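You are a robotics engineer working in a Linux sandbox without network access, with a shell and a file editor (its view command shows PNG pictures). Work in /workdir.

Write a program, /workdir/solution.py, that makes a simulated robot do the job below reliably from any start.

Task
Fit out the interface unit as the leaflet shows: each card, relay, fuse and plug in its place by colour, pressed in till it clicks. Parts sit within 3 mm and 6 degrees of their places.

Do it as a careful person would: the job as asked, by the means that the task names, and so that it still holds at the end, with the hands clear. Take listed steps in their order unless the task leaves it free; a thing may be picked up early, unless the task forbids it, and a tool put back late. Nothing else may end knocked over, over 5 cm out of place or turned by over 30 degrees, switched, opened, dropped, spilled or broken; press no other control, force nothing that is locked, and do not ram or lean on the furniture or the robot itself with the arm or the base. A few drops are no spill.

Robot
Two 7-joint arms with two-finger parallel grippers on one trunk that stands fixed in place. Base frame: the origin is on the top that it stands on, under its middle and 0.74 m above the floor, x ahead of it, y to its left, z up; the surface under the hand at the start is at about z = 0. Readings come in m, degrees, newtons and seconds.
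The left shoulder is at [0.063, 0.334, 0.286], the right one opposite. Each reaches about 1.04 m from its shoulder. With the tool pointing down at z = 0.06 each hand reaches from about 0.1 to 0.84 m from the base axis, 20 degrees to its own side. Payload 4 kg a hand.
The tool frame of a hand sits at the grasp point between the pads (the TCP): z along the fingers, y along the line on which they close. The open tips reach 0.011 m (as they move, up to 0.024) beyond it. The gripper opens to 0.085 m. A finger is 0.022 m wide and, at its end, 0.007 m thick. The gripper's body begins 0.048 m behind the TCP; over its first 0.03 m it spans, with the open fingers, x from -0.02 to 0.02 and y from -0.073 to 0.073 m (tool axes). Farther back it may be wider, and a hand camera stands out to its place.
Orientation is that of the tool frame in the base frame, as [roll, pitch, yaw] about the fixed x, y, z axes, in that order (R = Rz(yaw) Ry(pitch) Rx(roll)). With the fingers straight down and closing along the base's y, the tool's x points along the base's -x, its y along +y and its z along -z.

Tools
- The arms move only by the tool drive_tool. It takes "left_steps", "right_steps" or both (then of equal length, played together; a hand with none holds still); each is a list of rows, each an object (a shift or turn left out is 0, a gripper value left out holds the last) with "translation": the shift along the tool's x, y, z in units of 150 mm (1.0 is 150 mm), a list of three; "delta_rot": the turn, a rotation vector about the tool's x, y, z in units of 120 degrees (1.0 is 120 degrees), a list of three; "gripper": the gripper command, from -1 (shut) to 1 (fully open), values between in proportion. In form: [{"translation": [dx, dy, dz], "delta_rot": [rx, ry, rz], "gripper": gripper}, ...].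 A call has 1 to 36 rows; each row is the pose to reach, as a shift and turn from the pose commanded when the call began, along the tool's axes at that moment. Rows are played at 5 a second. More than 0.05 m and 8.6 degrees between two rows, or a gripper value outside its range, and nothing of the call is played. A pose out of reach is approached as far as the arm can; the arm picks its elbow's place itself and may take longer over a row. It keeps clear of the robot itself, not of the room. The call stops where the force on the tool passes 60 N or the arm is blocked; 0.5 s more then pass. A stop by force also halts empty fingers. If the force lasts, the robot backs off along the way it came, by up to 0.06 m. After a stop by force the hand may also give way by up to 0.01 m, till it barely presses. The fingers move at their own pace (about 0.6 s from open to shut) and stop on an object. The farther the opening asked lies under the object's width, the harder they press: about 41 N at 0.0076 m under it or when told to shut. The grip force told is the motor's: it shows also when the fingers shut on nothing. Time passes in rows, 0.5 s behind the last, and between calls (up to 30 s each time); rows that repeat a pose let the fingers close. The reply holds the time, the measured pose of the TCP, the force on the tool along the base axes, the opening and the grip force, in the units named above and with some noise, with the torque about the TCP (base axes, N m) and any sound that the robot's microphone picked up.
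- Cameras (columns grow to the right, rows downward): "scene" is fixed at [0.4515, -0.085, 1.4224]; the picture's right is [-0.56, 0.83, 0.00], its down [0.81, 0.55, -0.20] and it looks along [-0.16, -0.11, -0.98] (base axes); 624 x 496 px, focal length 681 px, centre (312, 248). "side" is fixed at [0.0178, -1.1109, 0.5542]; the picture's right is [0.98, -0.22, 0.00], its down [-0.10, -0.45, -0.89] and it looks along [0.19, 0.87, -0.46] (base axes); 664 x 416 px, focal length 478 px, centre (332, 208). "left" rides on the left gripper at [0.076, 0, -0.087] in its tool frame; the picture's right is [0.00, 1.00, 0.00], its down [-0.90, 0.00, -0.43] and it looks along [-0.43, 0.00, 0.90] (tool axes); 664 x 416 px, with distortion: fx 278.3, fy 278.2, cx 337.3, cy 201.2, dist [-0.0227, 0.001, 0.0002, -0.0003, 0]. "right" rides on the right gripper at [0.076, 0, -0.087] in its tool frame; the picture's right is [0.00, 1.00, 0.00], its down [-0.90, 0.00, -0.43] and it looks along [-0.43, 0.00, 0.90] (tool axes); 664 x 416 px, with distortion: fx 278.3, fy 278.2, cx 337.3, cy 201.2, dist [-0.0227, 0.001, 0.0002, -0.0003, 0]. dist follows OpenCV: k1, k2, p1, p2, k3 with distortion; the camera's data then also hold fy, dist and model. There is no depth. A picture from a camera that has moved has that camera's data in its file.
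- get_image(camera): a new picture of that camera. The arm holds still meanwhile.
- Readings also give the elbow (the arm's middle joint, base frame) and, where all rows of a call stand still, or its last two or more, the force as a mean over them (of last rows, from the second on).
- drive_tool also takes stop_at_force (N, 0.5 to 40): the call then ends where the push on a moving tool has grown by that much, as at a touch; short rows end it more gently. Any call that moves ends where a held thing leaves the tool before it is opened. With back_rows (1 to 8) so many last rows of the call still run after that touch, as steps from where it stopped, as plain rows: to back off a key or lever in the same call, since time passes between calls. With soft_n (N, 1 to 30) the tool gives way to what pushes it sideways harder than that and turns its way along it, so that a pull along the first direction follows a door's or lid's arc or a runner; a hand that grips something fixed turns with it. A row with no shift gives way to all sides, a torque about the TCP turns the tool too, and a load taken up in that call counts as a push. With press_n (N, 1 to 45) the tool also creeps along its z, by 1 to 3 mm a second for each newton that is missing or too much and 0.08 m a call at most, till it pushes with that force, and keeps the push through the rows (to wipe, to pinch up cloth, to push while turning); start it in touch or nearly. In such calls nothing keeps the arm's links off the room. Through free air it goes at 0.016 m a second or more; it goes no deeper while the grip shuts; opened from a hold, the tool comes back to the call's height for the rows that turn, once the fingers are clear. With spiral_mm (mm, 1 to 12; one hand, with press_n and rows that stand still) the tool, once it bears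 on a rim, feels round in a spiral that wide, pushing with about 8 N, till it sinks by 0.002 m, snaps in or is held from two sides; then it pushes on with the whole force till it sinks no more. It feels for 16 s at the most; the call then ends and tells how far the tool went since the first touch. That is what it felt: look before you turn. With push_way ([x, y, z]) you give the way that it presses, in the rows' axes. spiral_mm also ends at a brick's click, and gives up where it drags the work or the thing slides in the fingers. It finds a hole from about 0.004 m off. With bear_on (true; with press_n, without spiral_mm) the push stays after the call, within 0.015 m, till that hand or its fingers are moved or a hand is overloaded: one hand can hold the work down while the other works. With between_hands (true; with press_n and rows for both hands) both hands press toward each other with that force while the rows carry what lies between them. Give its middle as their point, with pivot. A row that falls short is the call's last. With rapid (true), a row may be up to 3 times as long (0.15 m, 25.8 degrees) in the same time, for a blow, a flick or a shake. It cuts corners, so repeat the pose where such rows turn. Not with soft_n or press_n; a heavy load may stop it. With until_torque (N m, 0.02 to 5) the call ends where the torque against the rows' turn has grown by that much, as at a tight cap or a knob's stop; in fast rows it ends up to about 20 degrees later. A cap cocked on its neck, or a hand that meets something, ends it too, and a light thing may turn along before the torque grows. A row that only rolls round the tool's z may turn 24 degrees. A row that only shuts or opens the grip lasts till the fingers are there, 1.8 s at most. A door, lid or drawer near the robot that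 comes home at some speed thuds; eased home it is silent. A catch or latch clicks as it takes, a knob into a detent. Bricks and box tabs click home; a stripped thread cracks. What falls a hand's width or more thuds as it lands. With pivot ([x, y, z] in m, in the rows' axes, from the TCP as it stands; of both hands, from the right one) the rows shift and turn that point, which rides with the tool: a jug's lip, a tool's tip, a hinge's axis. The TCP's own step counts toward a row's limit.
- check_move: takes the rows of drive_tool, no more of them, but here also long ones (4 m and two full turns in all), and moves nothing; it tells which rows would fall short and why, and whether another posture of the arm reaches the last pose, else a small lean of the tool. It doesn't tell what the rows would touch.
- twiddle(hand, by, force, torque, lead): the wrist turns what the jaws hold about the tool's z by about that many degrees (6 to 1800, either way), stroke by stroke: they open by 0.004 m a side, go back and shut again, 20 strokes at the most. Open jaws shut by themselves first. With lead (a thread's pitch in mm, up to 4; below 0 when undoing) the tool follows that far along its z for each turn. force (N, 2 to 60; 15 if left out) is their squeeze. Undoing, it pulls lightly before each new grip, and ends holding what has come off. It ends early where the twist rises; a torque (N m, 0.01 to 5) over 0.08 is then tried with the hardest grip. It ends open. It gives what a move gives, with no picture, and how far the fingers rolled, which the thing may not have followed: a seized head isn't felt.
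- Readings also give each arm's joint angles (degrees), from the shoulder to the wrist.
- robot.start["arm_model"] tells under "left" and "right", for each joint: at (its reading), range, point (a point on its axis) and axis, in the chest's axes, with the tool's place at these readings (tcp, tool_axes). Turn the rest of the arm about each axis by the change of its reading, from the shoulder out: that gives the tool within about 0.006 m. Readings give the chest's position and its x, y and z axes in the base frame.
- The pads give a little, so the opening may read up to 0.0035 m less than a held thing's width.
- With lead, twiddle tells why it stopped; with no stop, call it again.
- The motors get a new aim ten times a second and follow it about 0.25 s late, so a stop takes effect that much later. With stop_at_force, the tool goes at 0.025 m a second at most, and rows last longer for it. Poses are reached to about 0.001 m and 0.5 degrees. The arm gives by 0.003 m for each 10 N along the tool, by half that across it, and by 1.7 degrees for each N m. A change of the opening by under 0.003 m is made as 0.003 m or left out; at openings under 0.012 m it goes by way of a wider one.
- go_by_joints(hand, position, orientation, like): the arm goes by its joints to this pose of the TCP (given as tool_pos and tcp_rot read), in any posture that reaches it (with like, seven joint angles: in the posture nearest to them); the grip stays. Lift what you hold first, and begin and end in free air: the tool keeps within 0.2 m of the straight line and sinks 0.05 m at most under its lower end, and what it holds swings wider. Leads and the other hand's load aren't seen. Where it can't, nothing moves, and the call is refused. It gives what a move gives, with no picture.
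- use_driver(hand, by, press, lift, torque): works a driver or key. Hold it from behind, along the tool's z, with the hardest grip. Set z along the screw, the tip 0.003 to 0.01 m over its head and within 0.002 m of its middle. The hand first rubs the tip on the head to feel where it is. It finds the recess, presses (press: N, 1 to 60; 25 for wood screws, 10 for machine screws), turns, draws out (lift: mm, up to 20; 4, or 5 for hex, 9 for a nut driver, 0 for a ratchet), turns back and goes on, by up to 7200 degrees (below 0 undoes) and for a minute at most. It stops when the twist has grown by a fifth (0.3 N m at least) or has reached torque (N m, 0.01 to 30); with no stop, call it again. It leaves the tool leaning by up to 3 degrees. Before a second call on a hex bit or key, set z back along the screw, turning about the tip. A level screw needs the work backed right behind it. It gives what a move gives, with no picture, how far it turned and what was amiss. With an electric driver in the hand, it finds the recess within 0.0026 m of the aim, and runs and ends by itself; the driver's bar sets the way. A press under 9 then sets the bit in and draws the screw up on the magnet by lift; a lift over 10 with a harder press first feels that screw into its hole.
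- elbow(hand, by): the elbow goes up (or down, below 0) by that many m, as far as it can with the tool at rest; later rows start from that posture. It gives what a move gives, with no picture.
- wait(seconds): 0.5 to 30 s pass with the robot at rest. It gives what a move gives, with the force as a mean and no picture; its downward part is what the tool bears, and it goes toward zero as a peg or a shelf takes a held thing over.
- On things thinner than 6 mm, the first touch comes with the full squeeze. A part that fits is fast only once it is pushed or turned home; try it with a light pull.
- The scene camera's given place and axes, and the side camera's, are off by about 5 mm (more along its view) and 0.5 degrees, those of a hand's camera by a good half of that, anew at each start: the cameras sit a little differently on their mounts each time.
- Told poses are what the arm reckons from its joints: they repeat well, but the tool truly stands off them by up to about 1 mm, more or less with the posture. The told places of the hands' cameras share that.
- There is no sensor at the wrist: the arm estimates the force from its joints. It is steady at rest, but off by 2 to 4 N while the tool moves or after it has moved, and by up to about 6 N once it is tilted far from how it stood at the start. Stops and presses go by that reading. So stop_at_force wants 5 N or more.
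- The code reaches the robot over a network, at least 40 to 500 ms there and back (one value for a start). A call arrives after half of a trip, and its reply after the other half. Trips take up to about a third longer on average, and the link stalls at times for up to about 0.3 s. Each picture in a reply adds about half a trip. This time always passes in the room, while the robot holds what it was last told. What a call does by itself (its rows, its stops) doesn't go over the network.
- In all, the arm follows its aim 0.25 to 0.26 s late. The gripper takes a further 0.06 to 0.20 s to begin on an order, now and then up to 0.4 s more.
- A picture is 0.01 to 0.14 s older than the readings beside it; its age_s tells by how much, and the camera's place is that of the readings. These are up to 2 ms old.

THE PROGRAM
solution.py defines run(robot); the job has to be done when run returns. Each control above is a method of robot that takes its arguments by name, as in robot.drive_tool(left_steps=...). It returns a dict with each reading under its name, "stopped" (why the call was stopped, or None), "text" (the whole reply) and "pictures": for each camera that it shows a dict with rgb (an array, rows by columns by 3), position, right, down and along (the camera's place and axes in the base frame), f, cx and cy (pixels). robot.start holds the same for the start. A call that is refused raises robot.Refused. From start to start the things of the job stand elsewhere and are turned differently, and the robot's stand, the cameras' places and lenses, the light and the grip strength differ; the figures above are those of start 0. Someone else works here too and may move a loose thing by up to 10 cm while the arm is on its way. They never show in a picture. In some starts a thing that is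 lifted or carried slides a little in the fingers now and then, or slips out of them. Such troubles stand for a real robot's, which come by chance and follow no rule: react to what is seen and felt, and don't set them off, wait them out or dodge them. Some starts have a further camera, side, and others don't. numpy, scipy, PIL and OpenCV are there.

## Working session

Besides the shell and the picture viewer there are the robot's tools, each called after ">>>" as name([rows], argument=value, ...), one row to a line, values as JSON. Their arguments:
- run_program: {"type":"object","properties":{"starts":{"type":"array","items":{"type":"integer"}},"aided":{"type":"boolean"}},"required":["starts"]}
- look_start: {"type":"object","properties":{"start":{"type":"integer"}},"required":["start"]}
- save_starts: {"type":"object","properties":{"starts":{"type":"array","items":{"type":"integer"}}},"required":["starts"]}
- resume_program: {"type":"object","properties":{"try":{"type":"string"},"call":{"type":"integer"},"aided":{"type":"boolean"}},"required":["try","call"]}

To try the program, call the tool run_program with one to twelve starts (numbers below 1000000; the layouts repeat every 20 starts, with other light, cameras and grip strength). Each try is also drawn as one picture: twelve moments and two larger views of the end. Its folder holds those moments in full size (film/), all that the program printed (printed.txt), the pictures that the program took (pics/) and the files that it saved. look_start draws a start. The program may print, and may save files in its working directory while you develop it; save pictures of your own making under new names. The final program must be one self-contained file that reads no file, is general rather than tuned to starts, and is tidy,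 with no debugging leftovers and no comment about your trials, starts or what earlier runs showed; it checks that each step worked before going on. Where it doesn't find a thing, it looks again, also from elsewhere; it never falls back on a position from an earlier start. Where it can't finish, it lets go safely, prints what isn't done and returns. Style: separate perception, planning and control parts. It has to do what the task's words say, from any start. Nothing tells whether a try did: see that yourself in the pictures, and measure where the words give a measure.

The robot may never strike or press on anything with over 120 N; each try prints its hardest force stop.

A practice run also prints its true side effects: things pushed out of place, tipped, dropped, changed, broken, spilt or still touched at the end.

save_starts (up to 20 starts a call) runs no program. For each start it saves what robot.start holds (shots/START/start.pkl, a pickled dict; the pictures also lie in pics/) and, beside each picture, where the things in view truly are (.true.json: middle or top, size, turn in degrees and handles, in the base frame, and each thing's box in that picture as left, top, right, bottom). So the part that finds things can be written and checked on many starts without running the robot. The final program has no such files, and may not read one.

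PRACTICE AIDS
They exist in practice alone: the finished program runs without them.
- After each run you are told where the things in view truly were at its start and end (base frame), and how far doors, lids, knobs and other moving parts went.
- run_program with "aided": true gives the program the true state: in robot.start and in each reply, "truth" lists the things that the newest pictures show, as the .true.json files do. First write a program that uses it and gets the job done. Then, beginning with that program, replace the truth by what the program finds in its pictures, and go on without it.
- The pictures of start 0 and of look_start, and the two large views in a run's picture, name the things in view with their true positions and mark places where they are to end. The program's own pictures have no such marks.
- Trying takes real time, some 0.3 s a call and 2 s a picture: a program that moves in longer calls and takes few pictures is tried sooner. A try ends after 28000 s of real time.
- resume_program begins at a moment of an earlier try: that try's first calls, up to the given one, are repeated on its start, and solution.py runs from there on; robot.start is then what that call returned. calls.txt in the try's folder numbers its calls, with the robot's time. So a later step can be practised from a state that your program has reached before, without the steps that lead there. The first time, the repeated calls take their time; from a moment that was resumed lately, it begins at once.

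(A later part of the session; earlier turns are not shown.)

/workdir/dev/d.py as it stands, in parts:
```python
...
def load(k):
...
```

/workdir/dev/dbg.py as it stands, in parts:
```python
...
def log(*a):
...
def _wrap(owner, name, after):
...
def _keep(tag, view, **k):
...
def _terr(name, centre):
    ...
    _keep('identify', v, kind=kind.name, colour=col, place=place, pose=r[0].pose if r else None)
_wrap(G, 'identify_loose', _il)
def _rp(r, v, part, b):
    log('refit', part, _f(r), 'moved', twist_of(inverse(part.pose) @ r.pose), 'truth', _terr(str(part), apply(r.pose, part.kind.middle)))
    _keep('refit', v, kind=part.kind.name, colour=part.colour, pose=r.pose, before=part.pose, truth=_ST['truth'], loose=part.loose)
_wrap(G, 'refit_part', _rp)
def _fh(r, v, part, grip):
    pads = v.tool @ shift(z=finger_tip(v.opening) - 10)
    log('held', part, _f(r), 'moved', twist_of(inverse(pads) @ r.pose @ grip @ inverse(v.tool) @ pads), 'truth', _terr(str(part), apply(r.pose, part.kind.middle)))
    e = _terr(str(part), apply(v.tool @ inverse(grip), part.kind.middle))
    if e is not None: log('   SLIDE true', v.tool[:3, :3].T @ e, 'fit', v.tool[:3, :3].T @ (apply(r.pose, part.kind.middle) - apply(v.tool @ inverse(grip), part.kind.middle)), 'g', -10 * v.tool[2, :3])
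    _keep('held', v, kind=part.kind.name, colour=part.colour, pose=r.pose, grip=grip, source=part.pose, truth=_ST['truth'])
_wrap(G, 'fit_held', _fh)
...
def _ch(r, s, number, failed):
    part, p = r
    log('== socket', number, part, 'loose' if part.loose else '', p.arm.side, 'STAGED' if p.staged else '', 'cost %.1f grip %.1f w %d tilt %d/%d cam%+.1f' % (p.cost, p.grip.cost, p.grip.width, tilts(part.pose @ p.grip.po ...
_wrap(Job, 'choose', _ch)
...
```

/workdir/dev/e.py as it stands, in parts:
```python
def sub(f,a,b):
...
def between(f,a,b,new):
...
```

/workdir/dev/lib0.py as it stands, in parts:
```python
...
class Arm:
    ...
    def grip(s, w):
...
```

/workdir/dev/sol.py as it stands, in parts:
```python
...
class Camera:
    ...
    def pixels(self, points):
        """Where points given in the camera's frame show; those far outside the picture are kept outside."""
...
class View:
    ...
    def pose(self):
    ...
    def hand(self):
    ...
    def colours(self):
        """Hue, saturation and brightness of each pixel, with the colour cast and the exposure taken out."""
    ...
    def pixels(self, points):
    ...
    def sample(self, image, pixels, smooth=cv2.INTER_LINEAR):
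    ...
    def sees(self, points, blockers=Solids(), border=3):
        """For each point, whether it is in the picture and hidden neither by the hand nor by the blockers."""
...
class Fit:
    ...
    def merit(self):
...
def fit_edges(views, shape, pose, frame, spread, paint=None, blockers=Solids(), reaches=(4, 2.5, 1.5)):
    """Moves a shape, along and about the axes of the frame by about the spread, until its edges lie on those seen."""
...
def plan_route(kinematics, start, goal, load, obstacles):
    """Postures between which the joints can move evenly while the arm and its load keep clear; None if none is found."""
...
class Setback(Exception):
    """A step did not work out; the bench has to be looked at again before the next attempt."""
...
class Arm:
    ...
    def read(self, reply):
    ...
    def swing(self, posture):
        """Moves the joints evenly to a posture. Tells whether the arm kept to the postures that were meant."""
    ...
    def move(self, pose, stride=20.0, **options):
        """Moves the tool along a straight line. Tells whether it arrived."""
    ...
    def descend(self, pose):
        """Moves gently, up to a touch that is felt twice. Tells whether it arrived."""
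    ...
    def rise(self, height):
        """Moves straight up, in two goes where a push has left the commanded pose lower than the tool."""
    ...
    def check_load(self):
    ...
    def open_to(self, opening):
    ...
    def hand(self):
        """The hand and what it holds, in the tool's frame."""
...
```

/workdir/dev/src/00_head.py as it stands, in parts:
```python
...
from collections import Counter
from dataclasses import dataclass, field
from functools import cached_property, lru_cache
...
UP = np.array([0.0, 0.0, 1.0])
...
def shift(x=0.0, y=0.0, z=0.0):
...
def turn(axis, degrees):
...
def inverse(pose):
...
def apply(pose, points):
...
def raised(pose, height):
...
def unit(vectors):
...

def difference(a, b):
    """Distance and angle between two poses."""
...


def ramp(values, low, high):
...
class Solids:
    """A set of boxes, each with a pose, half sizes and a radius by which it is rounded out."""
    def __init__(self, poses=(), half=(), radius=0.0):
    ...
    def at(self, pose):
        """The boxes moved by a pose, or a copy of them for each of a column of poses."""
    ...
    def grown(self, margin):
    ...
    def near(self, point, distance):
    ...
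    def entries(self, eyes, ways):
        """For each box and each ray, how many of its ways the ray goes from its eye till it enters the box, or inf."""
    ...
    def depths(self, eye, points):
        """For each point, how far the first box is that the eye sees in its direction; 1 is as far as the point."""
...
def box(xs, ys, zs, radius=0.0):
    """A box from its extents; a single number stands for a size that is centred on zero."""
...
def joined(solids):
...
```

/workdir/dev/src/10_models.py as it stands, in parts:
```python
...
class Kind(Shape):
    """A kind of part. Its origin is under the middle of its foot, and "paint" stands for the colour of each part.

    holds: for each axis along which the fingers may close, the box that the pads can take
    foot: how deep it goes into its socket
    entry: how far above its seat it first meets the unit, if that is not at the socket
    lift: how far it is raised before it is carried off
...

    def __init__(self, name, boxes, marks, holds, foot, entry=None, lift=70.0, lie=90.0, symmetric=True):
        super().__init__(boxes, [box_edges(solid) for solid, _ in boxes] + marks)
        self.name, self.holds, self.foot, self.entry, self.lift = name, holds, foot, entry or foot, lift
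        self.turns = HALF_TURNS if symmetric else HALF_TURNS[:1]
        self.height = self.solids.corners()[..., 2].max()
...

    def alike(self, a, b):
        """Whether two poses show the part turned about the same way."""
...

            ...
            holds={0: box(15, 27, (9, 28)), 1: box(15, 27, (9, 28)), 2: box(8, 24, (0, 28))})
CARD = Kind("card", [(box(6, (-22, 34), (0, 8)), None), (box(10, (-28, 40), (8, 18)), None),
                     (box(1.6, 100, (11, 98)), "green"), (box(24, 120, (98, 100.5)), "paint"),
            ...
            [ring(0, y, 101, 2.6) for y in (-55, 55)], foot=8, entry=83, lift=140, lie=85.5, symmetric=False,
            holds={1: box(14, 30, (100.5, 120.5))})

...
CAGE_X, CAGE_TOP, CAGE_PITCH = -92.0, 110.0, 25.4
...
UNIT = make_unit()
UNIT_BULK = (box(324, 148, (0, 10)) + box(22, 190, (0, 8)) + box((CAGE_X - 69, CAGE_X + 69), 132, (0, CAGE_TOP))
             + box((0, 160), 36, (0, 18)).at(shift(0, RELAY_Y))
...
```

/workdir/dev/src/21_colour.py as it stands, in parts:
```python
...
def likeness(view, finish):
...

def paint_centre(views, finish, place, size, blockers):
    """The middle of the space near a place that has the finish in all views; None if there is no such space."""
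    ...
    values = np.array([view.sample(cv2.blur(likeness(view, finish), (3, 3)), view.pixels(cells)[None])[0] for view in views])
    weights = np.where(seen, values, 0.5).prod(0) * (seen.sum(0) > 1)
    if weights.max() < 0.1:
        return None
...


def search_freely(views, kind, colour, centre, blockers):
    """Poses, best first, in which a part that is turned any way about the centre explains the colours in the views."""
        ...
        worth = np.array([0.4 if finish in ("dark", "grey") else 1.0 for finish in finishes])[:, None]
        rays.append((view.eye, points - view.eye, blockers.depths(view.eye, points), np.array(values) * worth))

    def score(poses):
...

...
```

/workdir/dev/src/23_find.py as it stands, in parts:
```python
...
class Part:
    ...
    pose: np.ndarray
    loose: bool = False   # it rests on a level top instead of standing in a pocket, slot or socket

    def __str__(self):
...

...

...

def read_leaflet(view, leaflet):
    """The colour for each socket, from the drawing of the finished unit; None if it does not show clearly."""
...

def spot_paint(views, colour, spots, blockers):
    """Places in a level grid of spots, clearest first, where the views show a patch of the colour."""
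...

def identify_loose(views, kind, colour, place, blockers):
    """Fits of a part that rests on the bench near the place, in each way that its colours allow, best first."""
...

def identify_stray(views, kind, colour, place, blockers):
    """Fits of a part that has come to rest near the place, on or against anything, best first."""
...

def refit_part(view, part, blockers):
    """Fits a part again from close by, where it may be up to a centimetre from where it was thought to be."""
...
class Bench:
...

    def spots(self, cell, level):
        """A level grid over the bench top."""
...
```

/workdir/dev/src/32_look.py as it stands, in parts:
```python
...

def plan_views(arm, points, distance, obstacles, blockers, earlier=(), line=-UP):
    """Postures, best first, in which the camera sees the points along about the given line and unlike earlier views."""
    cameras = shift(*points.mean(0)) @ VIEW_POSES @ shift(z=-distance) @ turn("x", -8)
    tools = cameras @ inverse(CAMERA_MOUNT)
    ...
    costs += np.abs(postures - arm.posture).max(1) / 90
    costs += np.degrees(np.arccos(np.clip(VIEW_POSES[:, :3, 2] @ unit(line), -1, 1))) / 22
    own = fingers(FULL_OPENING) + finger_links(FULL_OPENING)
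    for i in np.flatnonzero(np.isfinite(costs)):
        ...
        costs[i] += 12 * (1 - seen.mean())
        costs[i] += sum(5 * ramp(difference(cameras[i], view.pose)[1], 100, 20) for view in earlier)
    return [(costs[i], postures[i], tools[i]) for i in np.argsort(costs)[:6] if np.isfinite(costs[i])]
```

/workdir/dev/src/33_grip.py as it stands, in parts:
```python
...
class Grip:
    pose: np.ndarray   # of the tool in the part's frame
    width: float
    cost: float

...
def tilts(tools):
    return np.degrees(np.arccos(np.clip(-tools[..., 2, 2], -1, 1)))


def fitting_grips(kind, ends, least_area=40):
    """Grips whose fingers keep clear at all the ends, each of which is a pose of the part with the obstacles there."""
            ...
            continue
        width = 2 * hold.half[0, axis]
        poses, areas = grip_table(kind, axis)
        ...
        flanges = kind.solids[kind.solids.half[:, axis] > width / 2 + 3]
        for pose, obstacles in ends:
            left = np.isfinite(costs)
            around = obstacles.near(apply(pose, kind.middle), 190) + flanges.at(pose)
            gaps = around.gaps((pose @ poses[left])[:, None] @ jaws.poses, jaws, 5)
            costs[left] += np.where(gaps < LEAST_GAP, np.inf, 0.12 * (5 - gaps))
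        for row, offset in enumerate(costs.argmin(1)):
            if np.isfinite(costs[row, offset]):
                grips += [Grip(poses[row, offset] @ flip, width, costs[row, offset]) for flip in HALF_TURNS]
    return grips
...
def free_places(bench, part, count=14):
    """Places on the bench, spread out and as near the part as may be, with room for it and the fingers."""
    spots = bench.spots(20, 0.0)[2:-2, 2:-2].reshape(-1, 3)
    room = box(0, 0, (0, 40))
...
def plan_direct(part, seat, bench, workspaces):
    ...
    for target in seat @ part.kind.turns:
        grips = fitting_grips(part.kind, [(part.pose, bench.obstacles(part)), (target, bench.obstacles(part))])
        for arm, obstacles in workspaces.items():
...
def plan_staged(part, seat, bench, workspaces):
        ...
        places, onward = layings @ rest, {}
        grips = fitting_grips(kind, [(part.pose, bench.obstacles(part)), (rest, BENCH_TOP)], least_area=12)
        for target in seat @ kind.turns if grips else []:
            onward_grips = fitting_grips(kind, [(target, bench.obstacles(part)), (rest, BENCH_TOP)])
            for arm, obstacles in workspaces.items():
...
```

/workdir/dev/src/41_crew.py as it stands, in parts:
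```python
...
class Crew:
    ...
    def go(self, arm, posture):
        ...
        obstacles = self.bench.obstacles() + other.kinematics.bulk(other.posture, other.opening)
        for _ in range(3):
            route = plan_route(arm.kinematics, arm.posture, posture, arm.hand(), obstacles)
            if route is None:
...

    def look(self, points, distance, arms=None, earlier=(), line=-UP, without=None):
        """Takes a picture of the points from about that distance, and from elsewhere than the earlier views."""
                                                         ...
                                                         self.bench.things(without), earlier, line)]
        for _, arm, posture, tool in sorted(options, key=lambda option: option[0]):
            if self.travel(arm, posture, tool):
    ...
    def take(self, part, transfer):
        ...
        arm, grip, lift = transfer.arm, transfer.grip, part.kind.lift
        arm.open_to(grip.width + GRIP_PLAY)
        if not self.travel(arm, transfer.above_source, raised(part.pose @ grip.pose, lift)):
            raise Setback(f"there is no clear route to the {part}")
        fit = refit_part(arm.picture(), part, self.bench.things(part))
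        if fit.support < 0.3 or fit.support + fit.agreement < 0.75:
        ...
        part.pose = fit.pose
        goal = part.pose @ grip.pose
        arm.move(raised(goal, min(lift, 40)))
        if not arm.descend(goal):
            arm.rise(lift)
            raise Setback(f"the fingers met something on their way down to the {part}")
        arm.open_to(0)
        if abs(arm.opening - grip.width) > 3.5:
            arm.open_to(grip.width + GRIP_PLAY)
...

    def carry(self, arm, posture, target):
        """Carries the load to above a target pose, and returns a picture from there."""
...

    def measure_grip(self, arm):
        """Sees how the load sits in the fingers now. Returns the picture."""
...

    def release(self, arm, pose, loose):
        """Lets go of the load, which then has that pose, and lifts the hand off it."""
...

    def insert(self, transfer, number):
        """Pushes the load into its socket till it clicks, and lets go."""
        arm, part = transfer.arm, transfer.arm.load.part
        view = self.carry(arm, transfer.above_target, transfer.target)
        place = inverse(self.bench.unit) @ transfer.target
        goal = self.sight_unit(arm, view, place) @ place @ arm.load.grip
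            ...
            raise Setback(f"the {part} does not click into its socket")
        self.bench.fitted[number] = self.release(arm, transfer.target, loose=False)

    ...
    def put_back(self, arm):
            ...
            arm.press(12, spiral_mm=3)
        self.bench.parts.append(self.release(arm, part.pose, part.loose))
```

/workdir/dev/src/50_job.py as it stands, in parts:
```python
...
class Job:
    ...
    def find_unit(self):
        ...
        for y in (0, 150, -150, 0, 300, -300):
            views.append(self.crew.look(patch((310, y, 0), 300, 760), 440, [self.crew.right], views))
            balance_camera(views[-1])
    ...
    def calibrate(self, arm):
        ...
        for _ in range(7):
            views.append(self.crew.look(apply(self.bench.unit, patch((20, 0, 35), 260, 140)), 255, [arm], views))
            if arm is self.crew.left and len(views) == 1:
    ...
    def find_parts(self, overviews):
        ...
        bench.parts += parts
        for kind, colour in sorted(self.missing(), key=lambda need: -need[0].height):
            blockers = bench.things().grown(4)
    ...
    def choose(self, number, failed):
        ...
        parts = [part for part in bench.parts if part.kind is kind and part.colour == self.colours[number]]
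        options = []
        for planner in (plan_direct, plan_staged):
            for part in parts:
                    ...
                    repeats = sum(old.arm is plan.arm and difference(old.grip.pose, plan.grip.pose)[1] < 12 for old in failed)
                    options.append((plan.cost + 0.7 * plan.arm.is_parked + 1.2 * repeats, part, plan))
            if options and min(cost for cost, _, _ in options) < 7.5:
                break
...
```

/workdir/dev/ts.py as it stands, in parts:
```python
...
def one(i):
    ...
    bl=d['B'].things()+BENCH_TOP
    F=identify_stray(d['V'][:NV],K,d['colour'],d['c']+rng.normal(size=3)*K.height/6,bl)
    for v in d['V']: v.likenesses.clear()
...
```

```bash
cd /workdir/dev && python3 - <<'E'
from e import *
# --- models
sub('10_models.py','''    holds: for each axis along which the fingers may close, the box that the pads can take
''','''    holds: for each axis along which the fingers may close, the box that the pads can take
    spare_axis: one of these axes that is used only to pick the part up where it has fallen
''')
sub('10_models.py','''    def __init__(self, name, boxes, marks, holds, foot, entry=None, lift=70.0, lie=90.0, symmetric=True):''',
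'''    def __init__(self, name, boxes, marks, holds, foot, entry=None, lift=70.0, lie=90.0, symmetric=True,
                 spare_axis=None):''')
sub('10_models.py','''        self.turns = HALF''','''        self.spare_axis = spare_axis
        self.turns = HALF''')
sub('10_models.py','''CARD = Kind("card", [(box(6, (-22, 34), (0, 8)), None), (box(10, (-28, 40), (8, 18)), None),''','''CARD = Kind("card", [(box(6, (-22, 34), (0, 8)), "grey"), (box(10, (-28, 40), (8, 18)), "grey"),''')
sub('10_models.py','''            holds={1: box(14, 30, (100.5, 120.5))})''','''            holds=dict.fromkeys((0, 1), box(14, 30, (100.5, 120.5))), spare_axis=0)''')
sub('10_models.py','''UNIT_BULK = (''','''BACKPLANE = box((CAGE_X - 66, CAGE_X + 66), 120, (10, 24))
UNIT_BULK = (''')
# --- colour search with look-alikes
between('21_colour.py','def paint_centre(','    weights = np.where(seen','''def unexplained(view, finish, points, lookalikes):
    """How much the view shows the finish at each point, where no known thing with that finish is in line with it."""
    values = view.sample(cv2.blur(likeness(view, finish), (3, 3)), view.pixels(points))
    values[values > 0] *= np.isinf(lookalikes.depths(view.eye, points[values > 0]))
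    return values


def paint_centre(views, finish, place, size, blockers, lookalikes):
    """The middle of the space near a place that has the finish in all views; None if there is no such space."""
    cells = place + size * np.array(list(itertools.product(np.linspace(-1, 1, 31), repeat=3)))
    cells = cells[cells[:, 2] > 0]
    seen = np.array([view.sees(cells, blockers) for view in views])
    values = np.array([unexplained(view, finish, cells[None], lookalikes)[0] for view in views])
''')
sub('21_colour.py','''    weights = np.where(seen, values, 0.5).prod(0) * (seen.sum(0) > 1)
    if weights.max() < 0.1:''','''    weights = np.where(seen, 0.1 + 0.9 * values, 0.5).prod(0) * ((values * seen > 0.3).sum(0) > 1)
    if weights.sum() < 1:''')
sub('21_colour.py','def search_freely(views, kind, colour, centre, blockers):','def search_freely(views, kind, colour, centre, blockers, lookalikes):')
sub('21_colour.py','''        rays.append((view.eye, points - view.eye, blockers.depths(view.eye, points), np.array(values) * worth))
''','''        worth = worth * np.where(np.isinf(lookalikes.depths(view.eye, points)) | (np.array(values) < 0), 1, 0.2)
        rays.append((view.eye, points - view.eye, blockers.depths(view.eye, points), values * worth))
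''')
sub('23_find.py','''    loose: bool = False   # it rests on a level top instead of standing in a pocket, slot or socket
''','''    loose: bool = False   # it does not stand in a pocket, slot or socket
    stray: bool = False   # it is loose and has come to rest on or against something else than the bench
''')
between('23_find.py','def spot_paint(','def identify_loose','''def spot_paint(views, finish, spots, blockers, lookalikes):
    """Places in a grid of spots, clearest first, where the views show a patch of the finish that is not accounted for."""
    cover = np.zeros(spots.shape[:2], np.float32)
    for view in views:
        values = unexplained(view, finish, spots, lookalikes)
        values[values > 0] *= view.sees(spots[values > 0], blockers)
        cover = np.maximum(cover, cv2.blur(values, (7, 7)))
    places = []
    while cover.max() > 0.2 and len(places) < 4:
        places.append(spots[np.unravel_index(cover.argmax(), cover.shape)])
        cover[np.linalg.norm((spots - places[-1])[..., :2], axis=-1) < 35] = 0
    return places


''')
between('23_find.py','def identify_stray(','def refit_part','''def identify_stray(views, kind, colour, place, blockers, lookalikes):
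    """Fits of a part that has come to rest near the place, on or against anything, best first."""
    centre = paint_centre(views, kind.cue(colour), place, 1.3 * kind.height, blockers, lookalikes)
    guesses = [] if centre is None else search_freely(views, kind, colour, centre, blockers, lookalikes)
    fits = [fit_edges(views, kind, pose, pose @ shift(*kind.heart), (3, 3, 3, 6, 6, 6), paint=colour, blockers=blockers,
                      reaches=(5, 4, 3, 2.5, 2, 1.5)) for pose in guesses]
    return sorted(fits, key=lambda fit: -fit.merit)


''')
sub('10_models.py','''    def alike(self''','''    def cue(self, colour):
        """The colours by which a part of this kind stands out."""
        return tuple(sorted({colour, *self.finishes} & set(PAINTS)))

    def alike(self''')
between('23_find.py','    def spots(self','','''    def lookalikes(self, colours):
        """The known things that show any of the colours."""
        parts = [part.bulk for part in self.parts + list(self.fitted.values())
                 if set(colours) & {*part.kind.cue(part.colour), "blue" if part.kind is CARD else None}]
        backplane = BACKPLANE.at(self.unit) if "green" in colours else Solids()
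        return (joined(parts) + backplane + LEAFLET_BULK[:1].at(self.leaflet) + ROBOT_BULK).grown(3)

    def spots(self, cell, level=0.0):
        """A level grid over the bench top."""
        xs, ys = np.meshgrid(*(np.arange(*span, cell) for span in BENCH_AREA))
        return apply(self.unit, np.stack([xs, ys, np.full(xs.shape, level)], axis=-1))

    def ledges(self, cell, level):
        """A grid over the bench top and over all that stands on it, the given level above either."""
        spots, things = self.spots(cell, 140.0), self.things() + BENCH_TOP
        drops = np.array([things.entries(row, -UP[None]).min(0) for row in spots])
        return spots - (np.clip(drops, 0, 140) - level)[..., None] * UP


''')
# --- views from aslant
between('32_look.py','def plan_views(','    cameras =','''def plan_views(arm, points, distance, obstacles, blockers, earlier=(), line=-UP, aslant=False):
    """Postures, best first, in which the camera sees the points unlike the earlier views do.

    It looks about along the given line, or else aslant to it and from a side from which it has not looked before.
    """
''')
sub('32_look.py','''    costs += np.degrees(np.arccos(np.clip(VIEW_POSES[:, :3, 2] @ unit(line), -1, 1))) / 22
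''','''    slants = angles_to(VIEW_POSES[:, :3, 2], line)
    if aslant:
        costs += np.abs(slants - 33) / 7
        costs += sum(6 * ramp(angles_to(VIEW_POSES[:, :3, 2], points.mean(0) - view.eye), 50, 10) for view in earlier)
    else:
        costs += slants / 22
''')
sub('32_look.py','''        costs[i] += sum(5 * ramp(difference(cameras[i], view.pose)[1], 100, 20) for view in earlier)''','''        costs[i] += sum(5 * ramp(difference(cameras[i], view.pose)[1], 100, 20) for view in earlier if not aslant)''')
sub('00_head.py','''def difference(''','''def angles_to(ways, way):
    return np.degrees(np.arccos(np.clip(ways @ unit(way), -1, 1)))


def difference(''')
sub('33_grip.py','''    return np.degrees(np.arccos(np.clip(-tools[..., 2, 2], -1, 1)))''','''    return angles_to(tools[..., :3, 2], -UP)''')
# --- grips
between('33_grip.py','def fitting_grips(','        width = 2','''def way_out(pose, axis):
    """The steepest way along which open fingers can leave a part that they flank along one of its axes."""
    return unit(UP - pose[2, axis] * pose[:3, axis])


def fitting_grips(part, ends, least_area=40):
    """Grips whose fingers keep clear at all the ends, each of which is a pose of the part with the obstacles there."""
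    kind, grips = part.kind, []
    for axis, hold in kind.holds.items():
        slope = max(abs(pose[2, axis]) for pose, _ in ends)
        if slope > 0.8 or (axis == kind.spare_axis and not part.loose):
            continue
''')
between('33_grip.py','        for pose, obstacles in ends:','        for row, offset','''        for pose, obstacles in ends:
            around = obstacles.near(apply(pose, kind.middle), 190) + flanges.at(pose)
            for away in (0, 15, 35) if abs(pose[2, axis]) > 0.1 else (0,):
                left = np.isfinite(costs)
                tools = shift(*away * way_out(pose, axis)) @ pose @ poses[left]
                gaps = around.gaps(tools[:, None] @ jaws.poses, jaws, 5)
                costs[left] += np.where(gaps < LEAST_GAP, np.inf, 0 if away else 0.12 * (5 - gaps))
''')
sub('33_grip.py','Grip(poses[row, offset] @ flip, width, costs[row, offset])','Grip(poses[row, offset] @ flip, axis, width, costs[row, offset] + slope)')
sub('33_grip.py','''    width: float
    cost: float''','''    axis: int          # of the part, along which the fingers close
    width: float
    cost: float''')
sub('33_grip.py','bench.spots(20, 0.0)[2:-2, 2:-2]','bench.spots(20)[5:-5, 5:-5]')
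sub('33_grip.py','fitting_grips(part.kind, [','fitting_grips(part, [')
sub('33_grip.py','grips = fitting_grips(kind, [(part.pose','grips = fitting_grips(part, [(part.pose')
sub('33_grip.py','onward_grips = fitting_grips(kind, [','onward_grips = fitting_grips(part, [')
s=open('src/33_grip.py').read().rstrip('\n')+'''


def plan_clearing(part, seat, bench, workspaces):
    """Transfers that get the part out of a tight spot and onto a free place, whichever side comes to rest."""
    kind, plans = part.kind, []
    layings = np.concatenate([shift(*place) @ turn("z", np.arange(0, 360, 60)) for place in free_places(bench, part, 6)])
    for rest in (rest @ flip for rest in kind.rests for flip in kind.turns):
        grips = fitting_grips(part, [(part.pose, bench.obstacles(part)), (rest, BENCH_TOP)], least_area=12)
        for arm, obstacles in workspaces.items():
            plans += transfers(arm, kind, grips, part.pose, layings @ rest, obstacles, most=4)
    return [replace(plan, cost=0.4 * plan.cost + 9, staged=True) for plan in plans]


'''
open('src/33_grip.py','w').write(s)
sub('00_head.py','from dataclasses import dataclass, field','from dataclasses import dataclass, field, replace')
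# --- crew
between('41_crew.py','    def look(self','        for _, arm, posture, tool in','''    def look(self, points, distance, arms=None, **wishes):
        """Takes a picture of the points from about that distance."""
        options = [(cost + arm.is_parked, arm, posture, tool) for arm in arms or self.arms for cost, posture, tool
                   in plan_views(arm, points, distance, self.workspace(arm), self.bench.things(), **wishes)]
''')
sub('41_crew.py','''        goal = part.pose @ grip.pose
        arm.move(raised(goal, min(lift, 40)))
        if not arm.descend(goal):
            arm.rise(lift)
''','''        goal = part.pose @ grip.pose
        ready = shift(*35 * way_out(part.pose, grip.axis)) @ goal
        arm.move(ready)
        if not arm.descend(goal):
            arm.move(ready)
            arm.rise(lift - 35)
''')
sub('41_crew.py','''            arm.open_to(grip.width + GRIP_PLAY)
            arm.rise(lift)
''','''            arm.open_to(grip.width + GRIP_PLAY)
            arm.move(ready)
            arm.rise(lift - 35)
''')
between('41_crew.py','    def carry(self','    def measure_grip','''    def carry(self, transfer):
        """Carries the load to above its target."""
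        arm, part = transfer.arm, transfer.arm.load.part
        if not self.travel(arm, transfer.above_target, raised(transfer.target @ arm.load.grip, part.kind.lift)):
            raise Setback(f"there is no clear route for the {part}")

''')
between('41_crew.py','    def release(self','    def insert(','''    def release(self, arm, **state):
        """Lets go of the load and lifts the hand off it. Returns the part, with what is new in its state."""
        part, width, arm.load = arm.load.part, arm.load.width, None
        arm.open_to(width + GRIP_PLAY - 2)
        arm.rise(min(part.kind.lift, 70))
        return replace(part, **state)

    def lay_down(self, transfer):
        arm = transfer.arm
        self.carry(transfer)
        goal = transfer.target @ arm.load.grip
        arm.move(raised(goal, 30))
        arm.descend(raised(goal, -0.5))
        self.bench.parts.append(self.release(arm, pose=transfer.target, loose=True, stray=False))

''')
sub('41_crew.py','''        view = self.carry(arm, transfer.above_target, transfer.target)
''','''        self.carry(transfer)
        view = self.measure_grip(arm)
''')
sub('41_crew.py','self.release(arm, transfer.target, loose=False)','self.release(arm, pose=transfer.target, loose=False, stray=False)')
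sub('41_crew.py','self.release(arm, part.pose, part.loose)','self.release(arm)')
# --- job
sub('50_job.py','440, [self.crew.right], views))','440, [self.crew.right], earlier=views))')
sub('50_job.py','255, [arm], views))','255, [arm], earlier=views))')
between('50_job.py','        for _ in range(3):\n            bench.parts, bench.unexplored','        else:','''        for aslant in (False, True, True):
            bench.parts, bench.unexplored = [], ROOM_FOR_ANYTHING.at(bench.unit)
            for i, (middle, width, depth, distance) in enumerate(OVERVIEWS):
                views.append(self.crew.look(apply(bench.unit, patch(middle, width, depth)), distance - 60 * aslant,
                                            earlier=views[i::len(OVERVIEWS)] if aslant else views, aslant=aslant))
            if self.find_fixtures(views):
                self.find_parts(views)
                if not self.missing():
                    break
''')
between('50_job.py','        for kind, colour in sorted(self.missing()','    def read_leaflet','''        for spots, blockers in ((bench.spots(3, 12), bench.things().grown(4)), (bench.ledges(3, 12), bench.things())):
            for kind, colour in sorted(self.missing(), key=lambda need: -need[0].height):
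                cue = kind.cue(colour)
                for place in spot_paint(overviews + close, cue, spots, blockers, bench.lookalikes(cue)):
                    if (kind, colour) in self.missing() and all(
                            np.linalg.norm(part.centre - place) > 22 for part in bench.parts):
                        self.inspect(kind, colour, place, close)

    def inspect(self, kind, colour, place, close):
        """Looks closely at a place from two sides, or more if in doubt, and notes the part if it is there."""
        bench, points, distance = self.bench, patch(place, kind.height + 20), 175 + 0.8 * kind.height
        blockers, lookalikes = bench.things() + BENCH_TOP, bench.lookalikes(kind.cue(colour))
        views = [view for view in close if np.linalg.norm(view.eye - place) < distance + 70
                 and view.sees(points, blockers).all()][-1:] or [self.crew.look(points, distance)]
        for strictness in (1.0, 0.9, 0.7):
            views.append(self.crew.look(points, distance, earlier=views, aslant=True))
            close += [view for view in views if view not in close]
            fits = identify_loose(views, kind, colour, place, blockers)
            if is_clear_cut(kind, fits, strictness * 0.5, 0.87):
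                return bench.parts.append(Part(kind, colour, fits[0].pose, loose=True))
            if len(views) > 2:
                fits = identify_stray(views, kind, colour, place, blockers, lookalikes)
                if not fits or fits[0].merit < 0.15:
                    return None
                if is_clear_cut(kind, fits, strictness * 0.55, 0.9 / strictness ** 0.5):
                    return bench.parts.append(Part(kind, colour, fits[0].pose, loose=True, stray=True))

''')
sub('23_find.py','''def refit_part(''','''def is_clear_cut(kind, fits, support, lead):
    """Whether the best of the fits is well supported, and those that differ from it stay below a share of its merit."""
    return bool(fits) and fits[0].support > support and fits[0].agreement > 0.5 and all(
        fit.merit < lead * fits[0].merit or kind.alike(fit.pose, fits[0].pose) for fit in fits[1:])


def refit_part(''')
sub('50_job.py','for planner in (plan_direct, plan_staged):','for planner, good_enough in ((plan_direct, 7.5), (plan_staged, np.inf), (plan_clearing, np.inf)):')
sub('50_job.py','if options and min(cost for cost, _, _ in options) < 7.5:','if any(cost < good_enough for cost, _, _ in options):')
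sub('50_job.py','options.append((plan.cost + 0.7 * plan.arm.is_parked + 1.2 * repeats, part, plan))','options.append((plan.cost + 0.7 * plan.arm.is_parked + 1.2 * repeats\n                                    + 2.5 * (part.stray and not plan.staged), part, plan))')
sub('50_job.py','''        options = []
''','''        parts, options = [part for part in parts if part.stray] or parts, []
''')
# --- debug
sub('dbg.py',"_wrap(G, 'identify_loose', _il)","""_wrap(G, 'identify_loose', _il)
def _is(r, v, kind, col, place, b, l):
    log('stray', col, kind.name, len(v), place, ['%.2f/%.2f' % (f.support, f.agreement) for f in r[:3]], r and (_terr(col + ' ' + kind.name, apply(r[0].pose, kind.middle)), round(angles_to(r[0].pose[:3, 2], UP))))
    _keep('stray', v, kind=kind.name, colour=col, place=place, pose=r[0].pose if r else None, blockers=b.__dict__, lookalikes=l.__dict__)
_wrap(G, 'identify_stray', _is)
_wrap(G, 'spot_paint', lambda r, v, f, *a: log('spots', f, len(v), *[p.astype(int) for p in r]))
def _state(b): return dict(unit=b.unit, holder=b.holder, rack=b.rack, leaflet=b.leaflet, parts=[(p.kind.name, p.colour, p.pose, p.loose, p.stray) for p in b.parts], fitted={n: (p.kind.name, p.colour, p.pose) for n, p in b.fitted.items()})
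def _sv(r, s):
    log('SURVEYED missing', [(k.name, c) for k, c in s.missing()])
    _KEEP.append(dict(tag='bench', n=_ST['n'], views=[], truth=_ST['truth'], **_state(s.bench)))
_wrap(Job, 'survey', _sv)""")
sub('dbg.py',"'loose' if part.loose else '',","'STRAY' if part.stray else 'loose' if part.loose else '',")
E
cat > inject.py <<'E'


# ---- drop parts on their way, at random (development only)
_go = Crew.go
_DROPS = {'n': 0, 'rng': None, 'done': set()}
def _go_dropping(self, arm, posture):
    D = _DROPS
    if D['rng'] is None: D['rng'] = np.random.default_rng(int(arm.camera.focal[0] * 1e4))
    rng = D['rng']; number = len(self.bench.fitted)
    if arm.load and number not in D['done'] and D['n'] < 4 and rng.random() < (0.12 if arm.load.part.kind is CARD else 0.4):
        D['n'] += 1; D['done'].add(number)
        route = [arm.posture] + plan_route(arm.kinematics, arm.posture, posture, arm.hand(), self.workspace(arm))
        lens = np.cumsum([0] + [np.abs(a - b).max() for a, b in zip(route, route[1:])]); u = max(rng.uniform(-0.25, 1), 0.001) * lens[-1]
        for q, l in zip(route[1:], lens[1:]):
            if l < u: arm.swing(q)
        arm.swing(np.array([np.interp(u, lens, np.array(route)[:, j]) for j in range(7)]))
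        log('INJECT', arm.load.part, apply(arm.pose @ inverse(arm.load.grip), arm.load.part.kind.middle))
        arm.open_to(arm.opening + 8); arm.open_to(0); arm.check_load()
    return _go(self, arm, posture)
Crew.go = _go_dropping
E
sed -i 's/bl=d\[.B.\].things()+BENCH_TOP/bl=d["B"].things()+BENCH_TOP; la=d["B"].lookalikes(K.cue(d["colour"]))/; s/K.height\/6,bl)/K.height\/6,bl,la)/' ts.py; time python3 ts.py 4 8 16 17 18 26 27 44 52 53 61 35 42 59 55 | cut -c1-200
```

```text
8 red card 10s ['0.40/0.80 e14 t-15', '0.28/0.54 e30 t-6', '0.28/0.53 e54 t80', '0.21/0.68 e19 t21']
17 yellow card 10s ['0.56/0.86 e5 t-2', '0.55/0.87 e2 t-2', '0.46/0.60 e9 t4', '0.27/0.70 e24 t12']
18 blue card 9s ['0.31/0.61 e139 t-19', '0.24/0.66 e138 t18', '0.24/0.63 e139 t23', '0.24/0.58 e137 t27']
27 yellow card 9s ['0.50/0.92 e26 t-17', '0.58/0.74 e7 t0', '0.38/0.82 e18 t16', '0.37/0.64 e19 t13']
44 green card 10s ['0.30/0.83 e26 t-6', '0.25/0.74 e20 t44', '0.21/0.88 e34 t9', '0.22/0.77 e24 t79']
61 red card 11s ['0.27/0.61 e5 t0', '0.22/0.59 e12 t-5', '0.17/0.37 e50 t-31', '0.13/0.40 e31 t64']
35 pink fuse 5s ['0.34/0.68 e6 t-3', '0.25/0.80 e21 t-52', '0.23/0.78 e15 t-60', '0.19/0.66 e7 t-4']
good 7 of 14 time 8.696703024571429
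[[0.54 0.58 0.61 0.65 0.68]
 [0.71 0.73 0.78 0.96 0.98]
 [0.58 0.64 0.72 0.91 0.94]
 [0.69 1.03 1.93 2.33 2.81]
 [0.17 0.25 0.42 2.33 2.38]]
real	1m4.264s
user	2m3.326s
sys	0m0.693s
```

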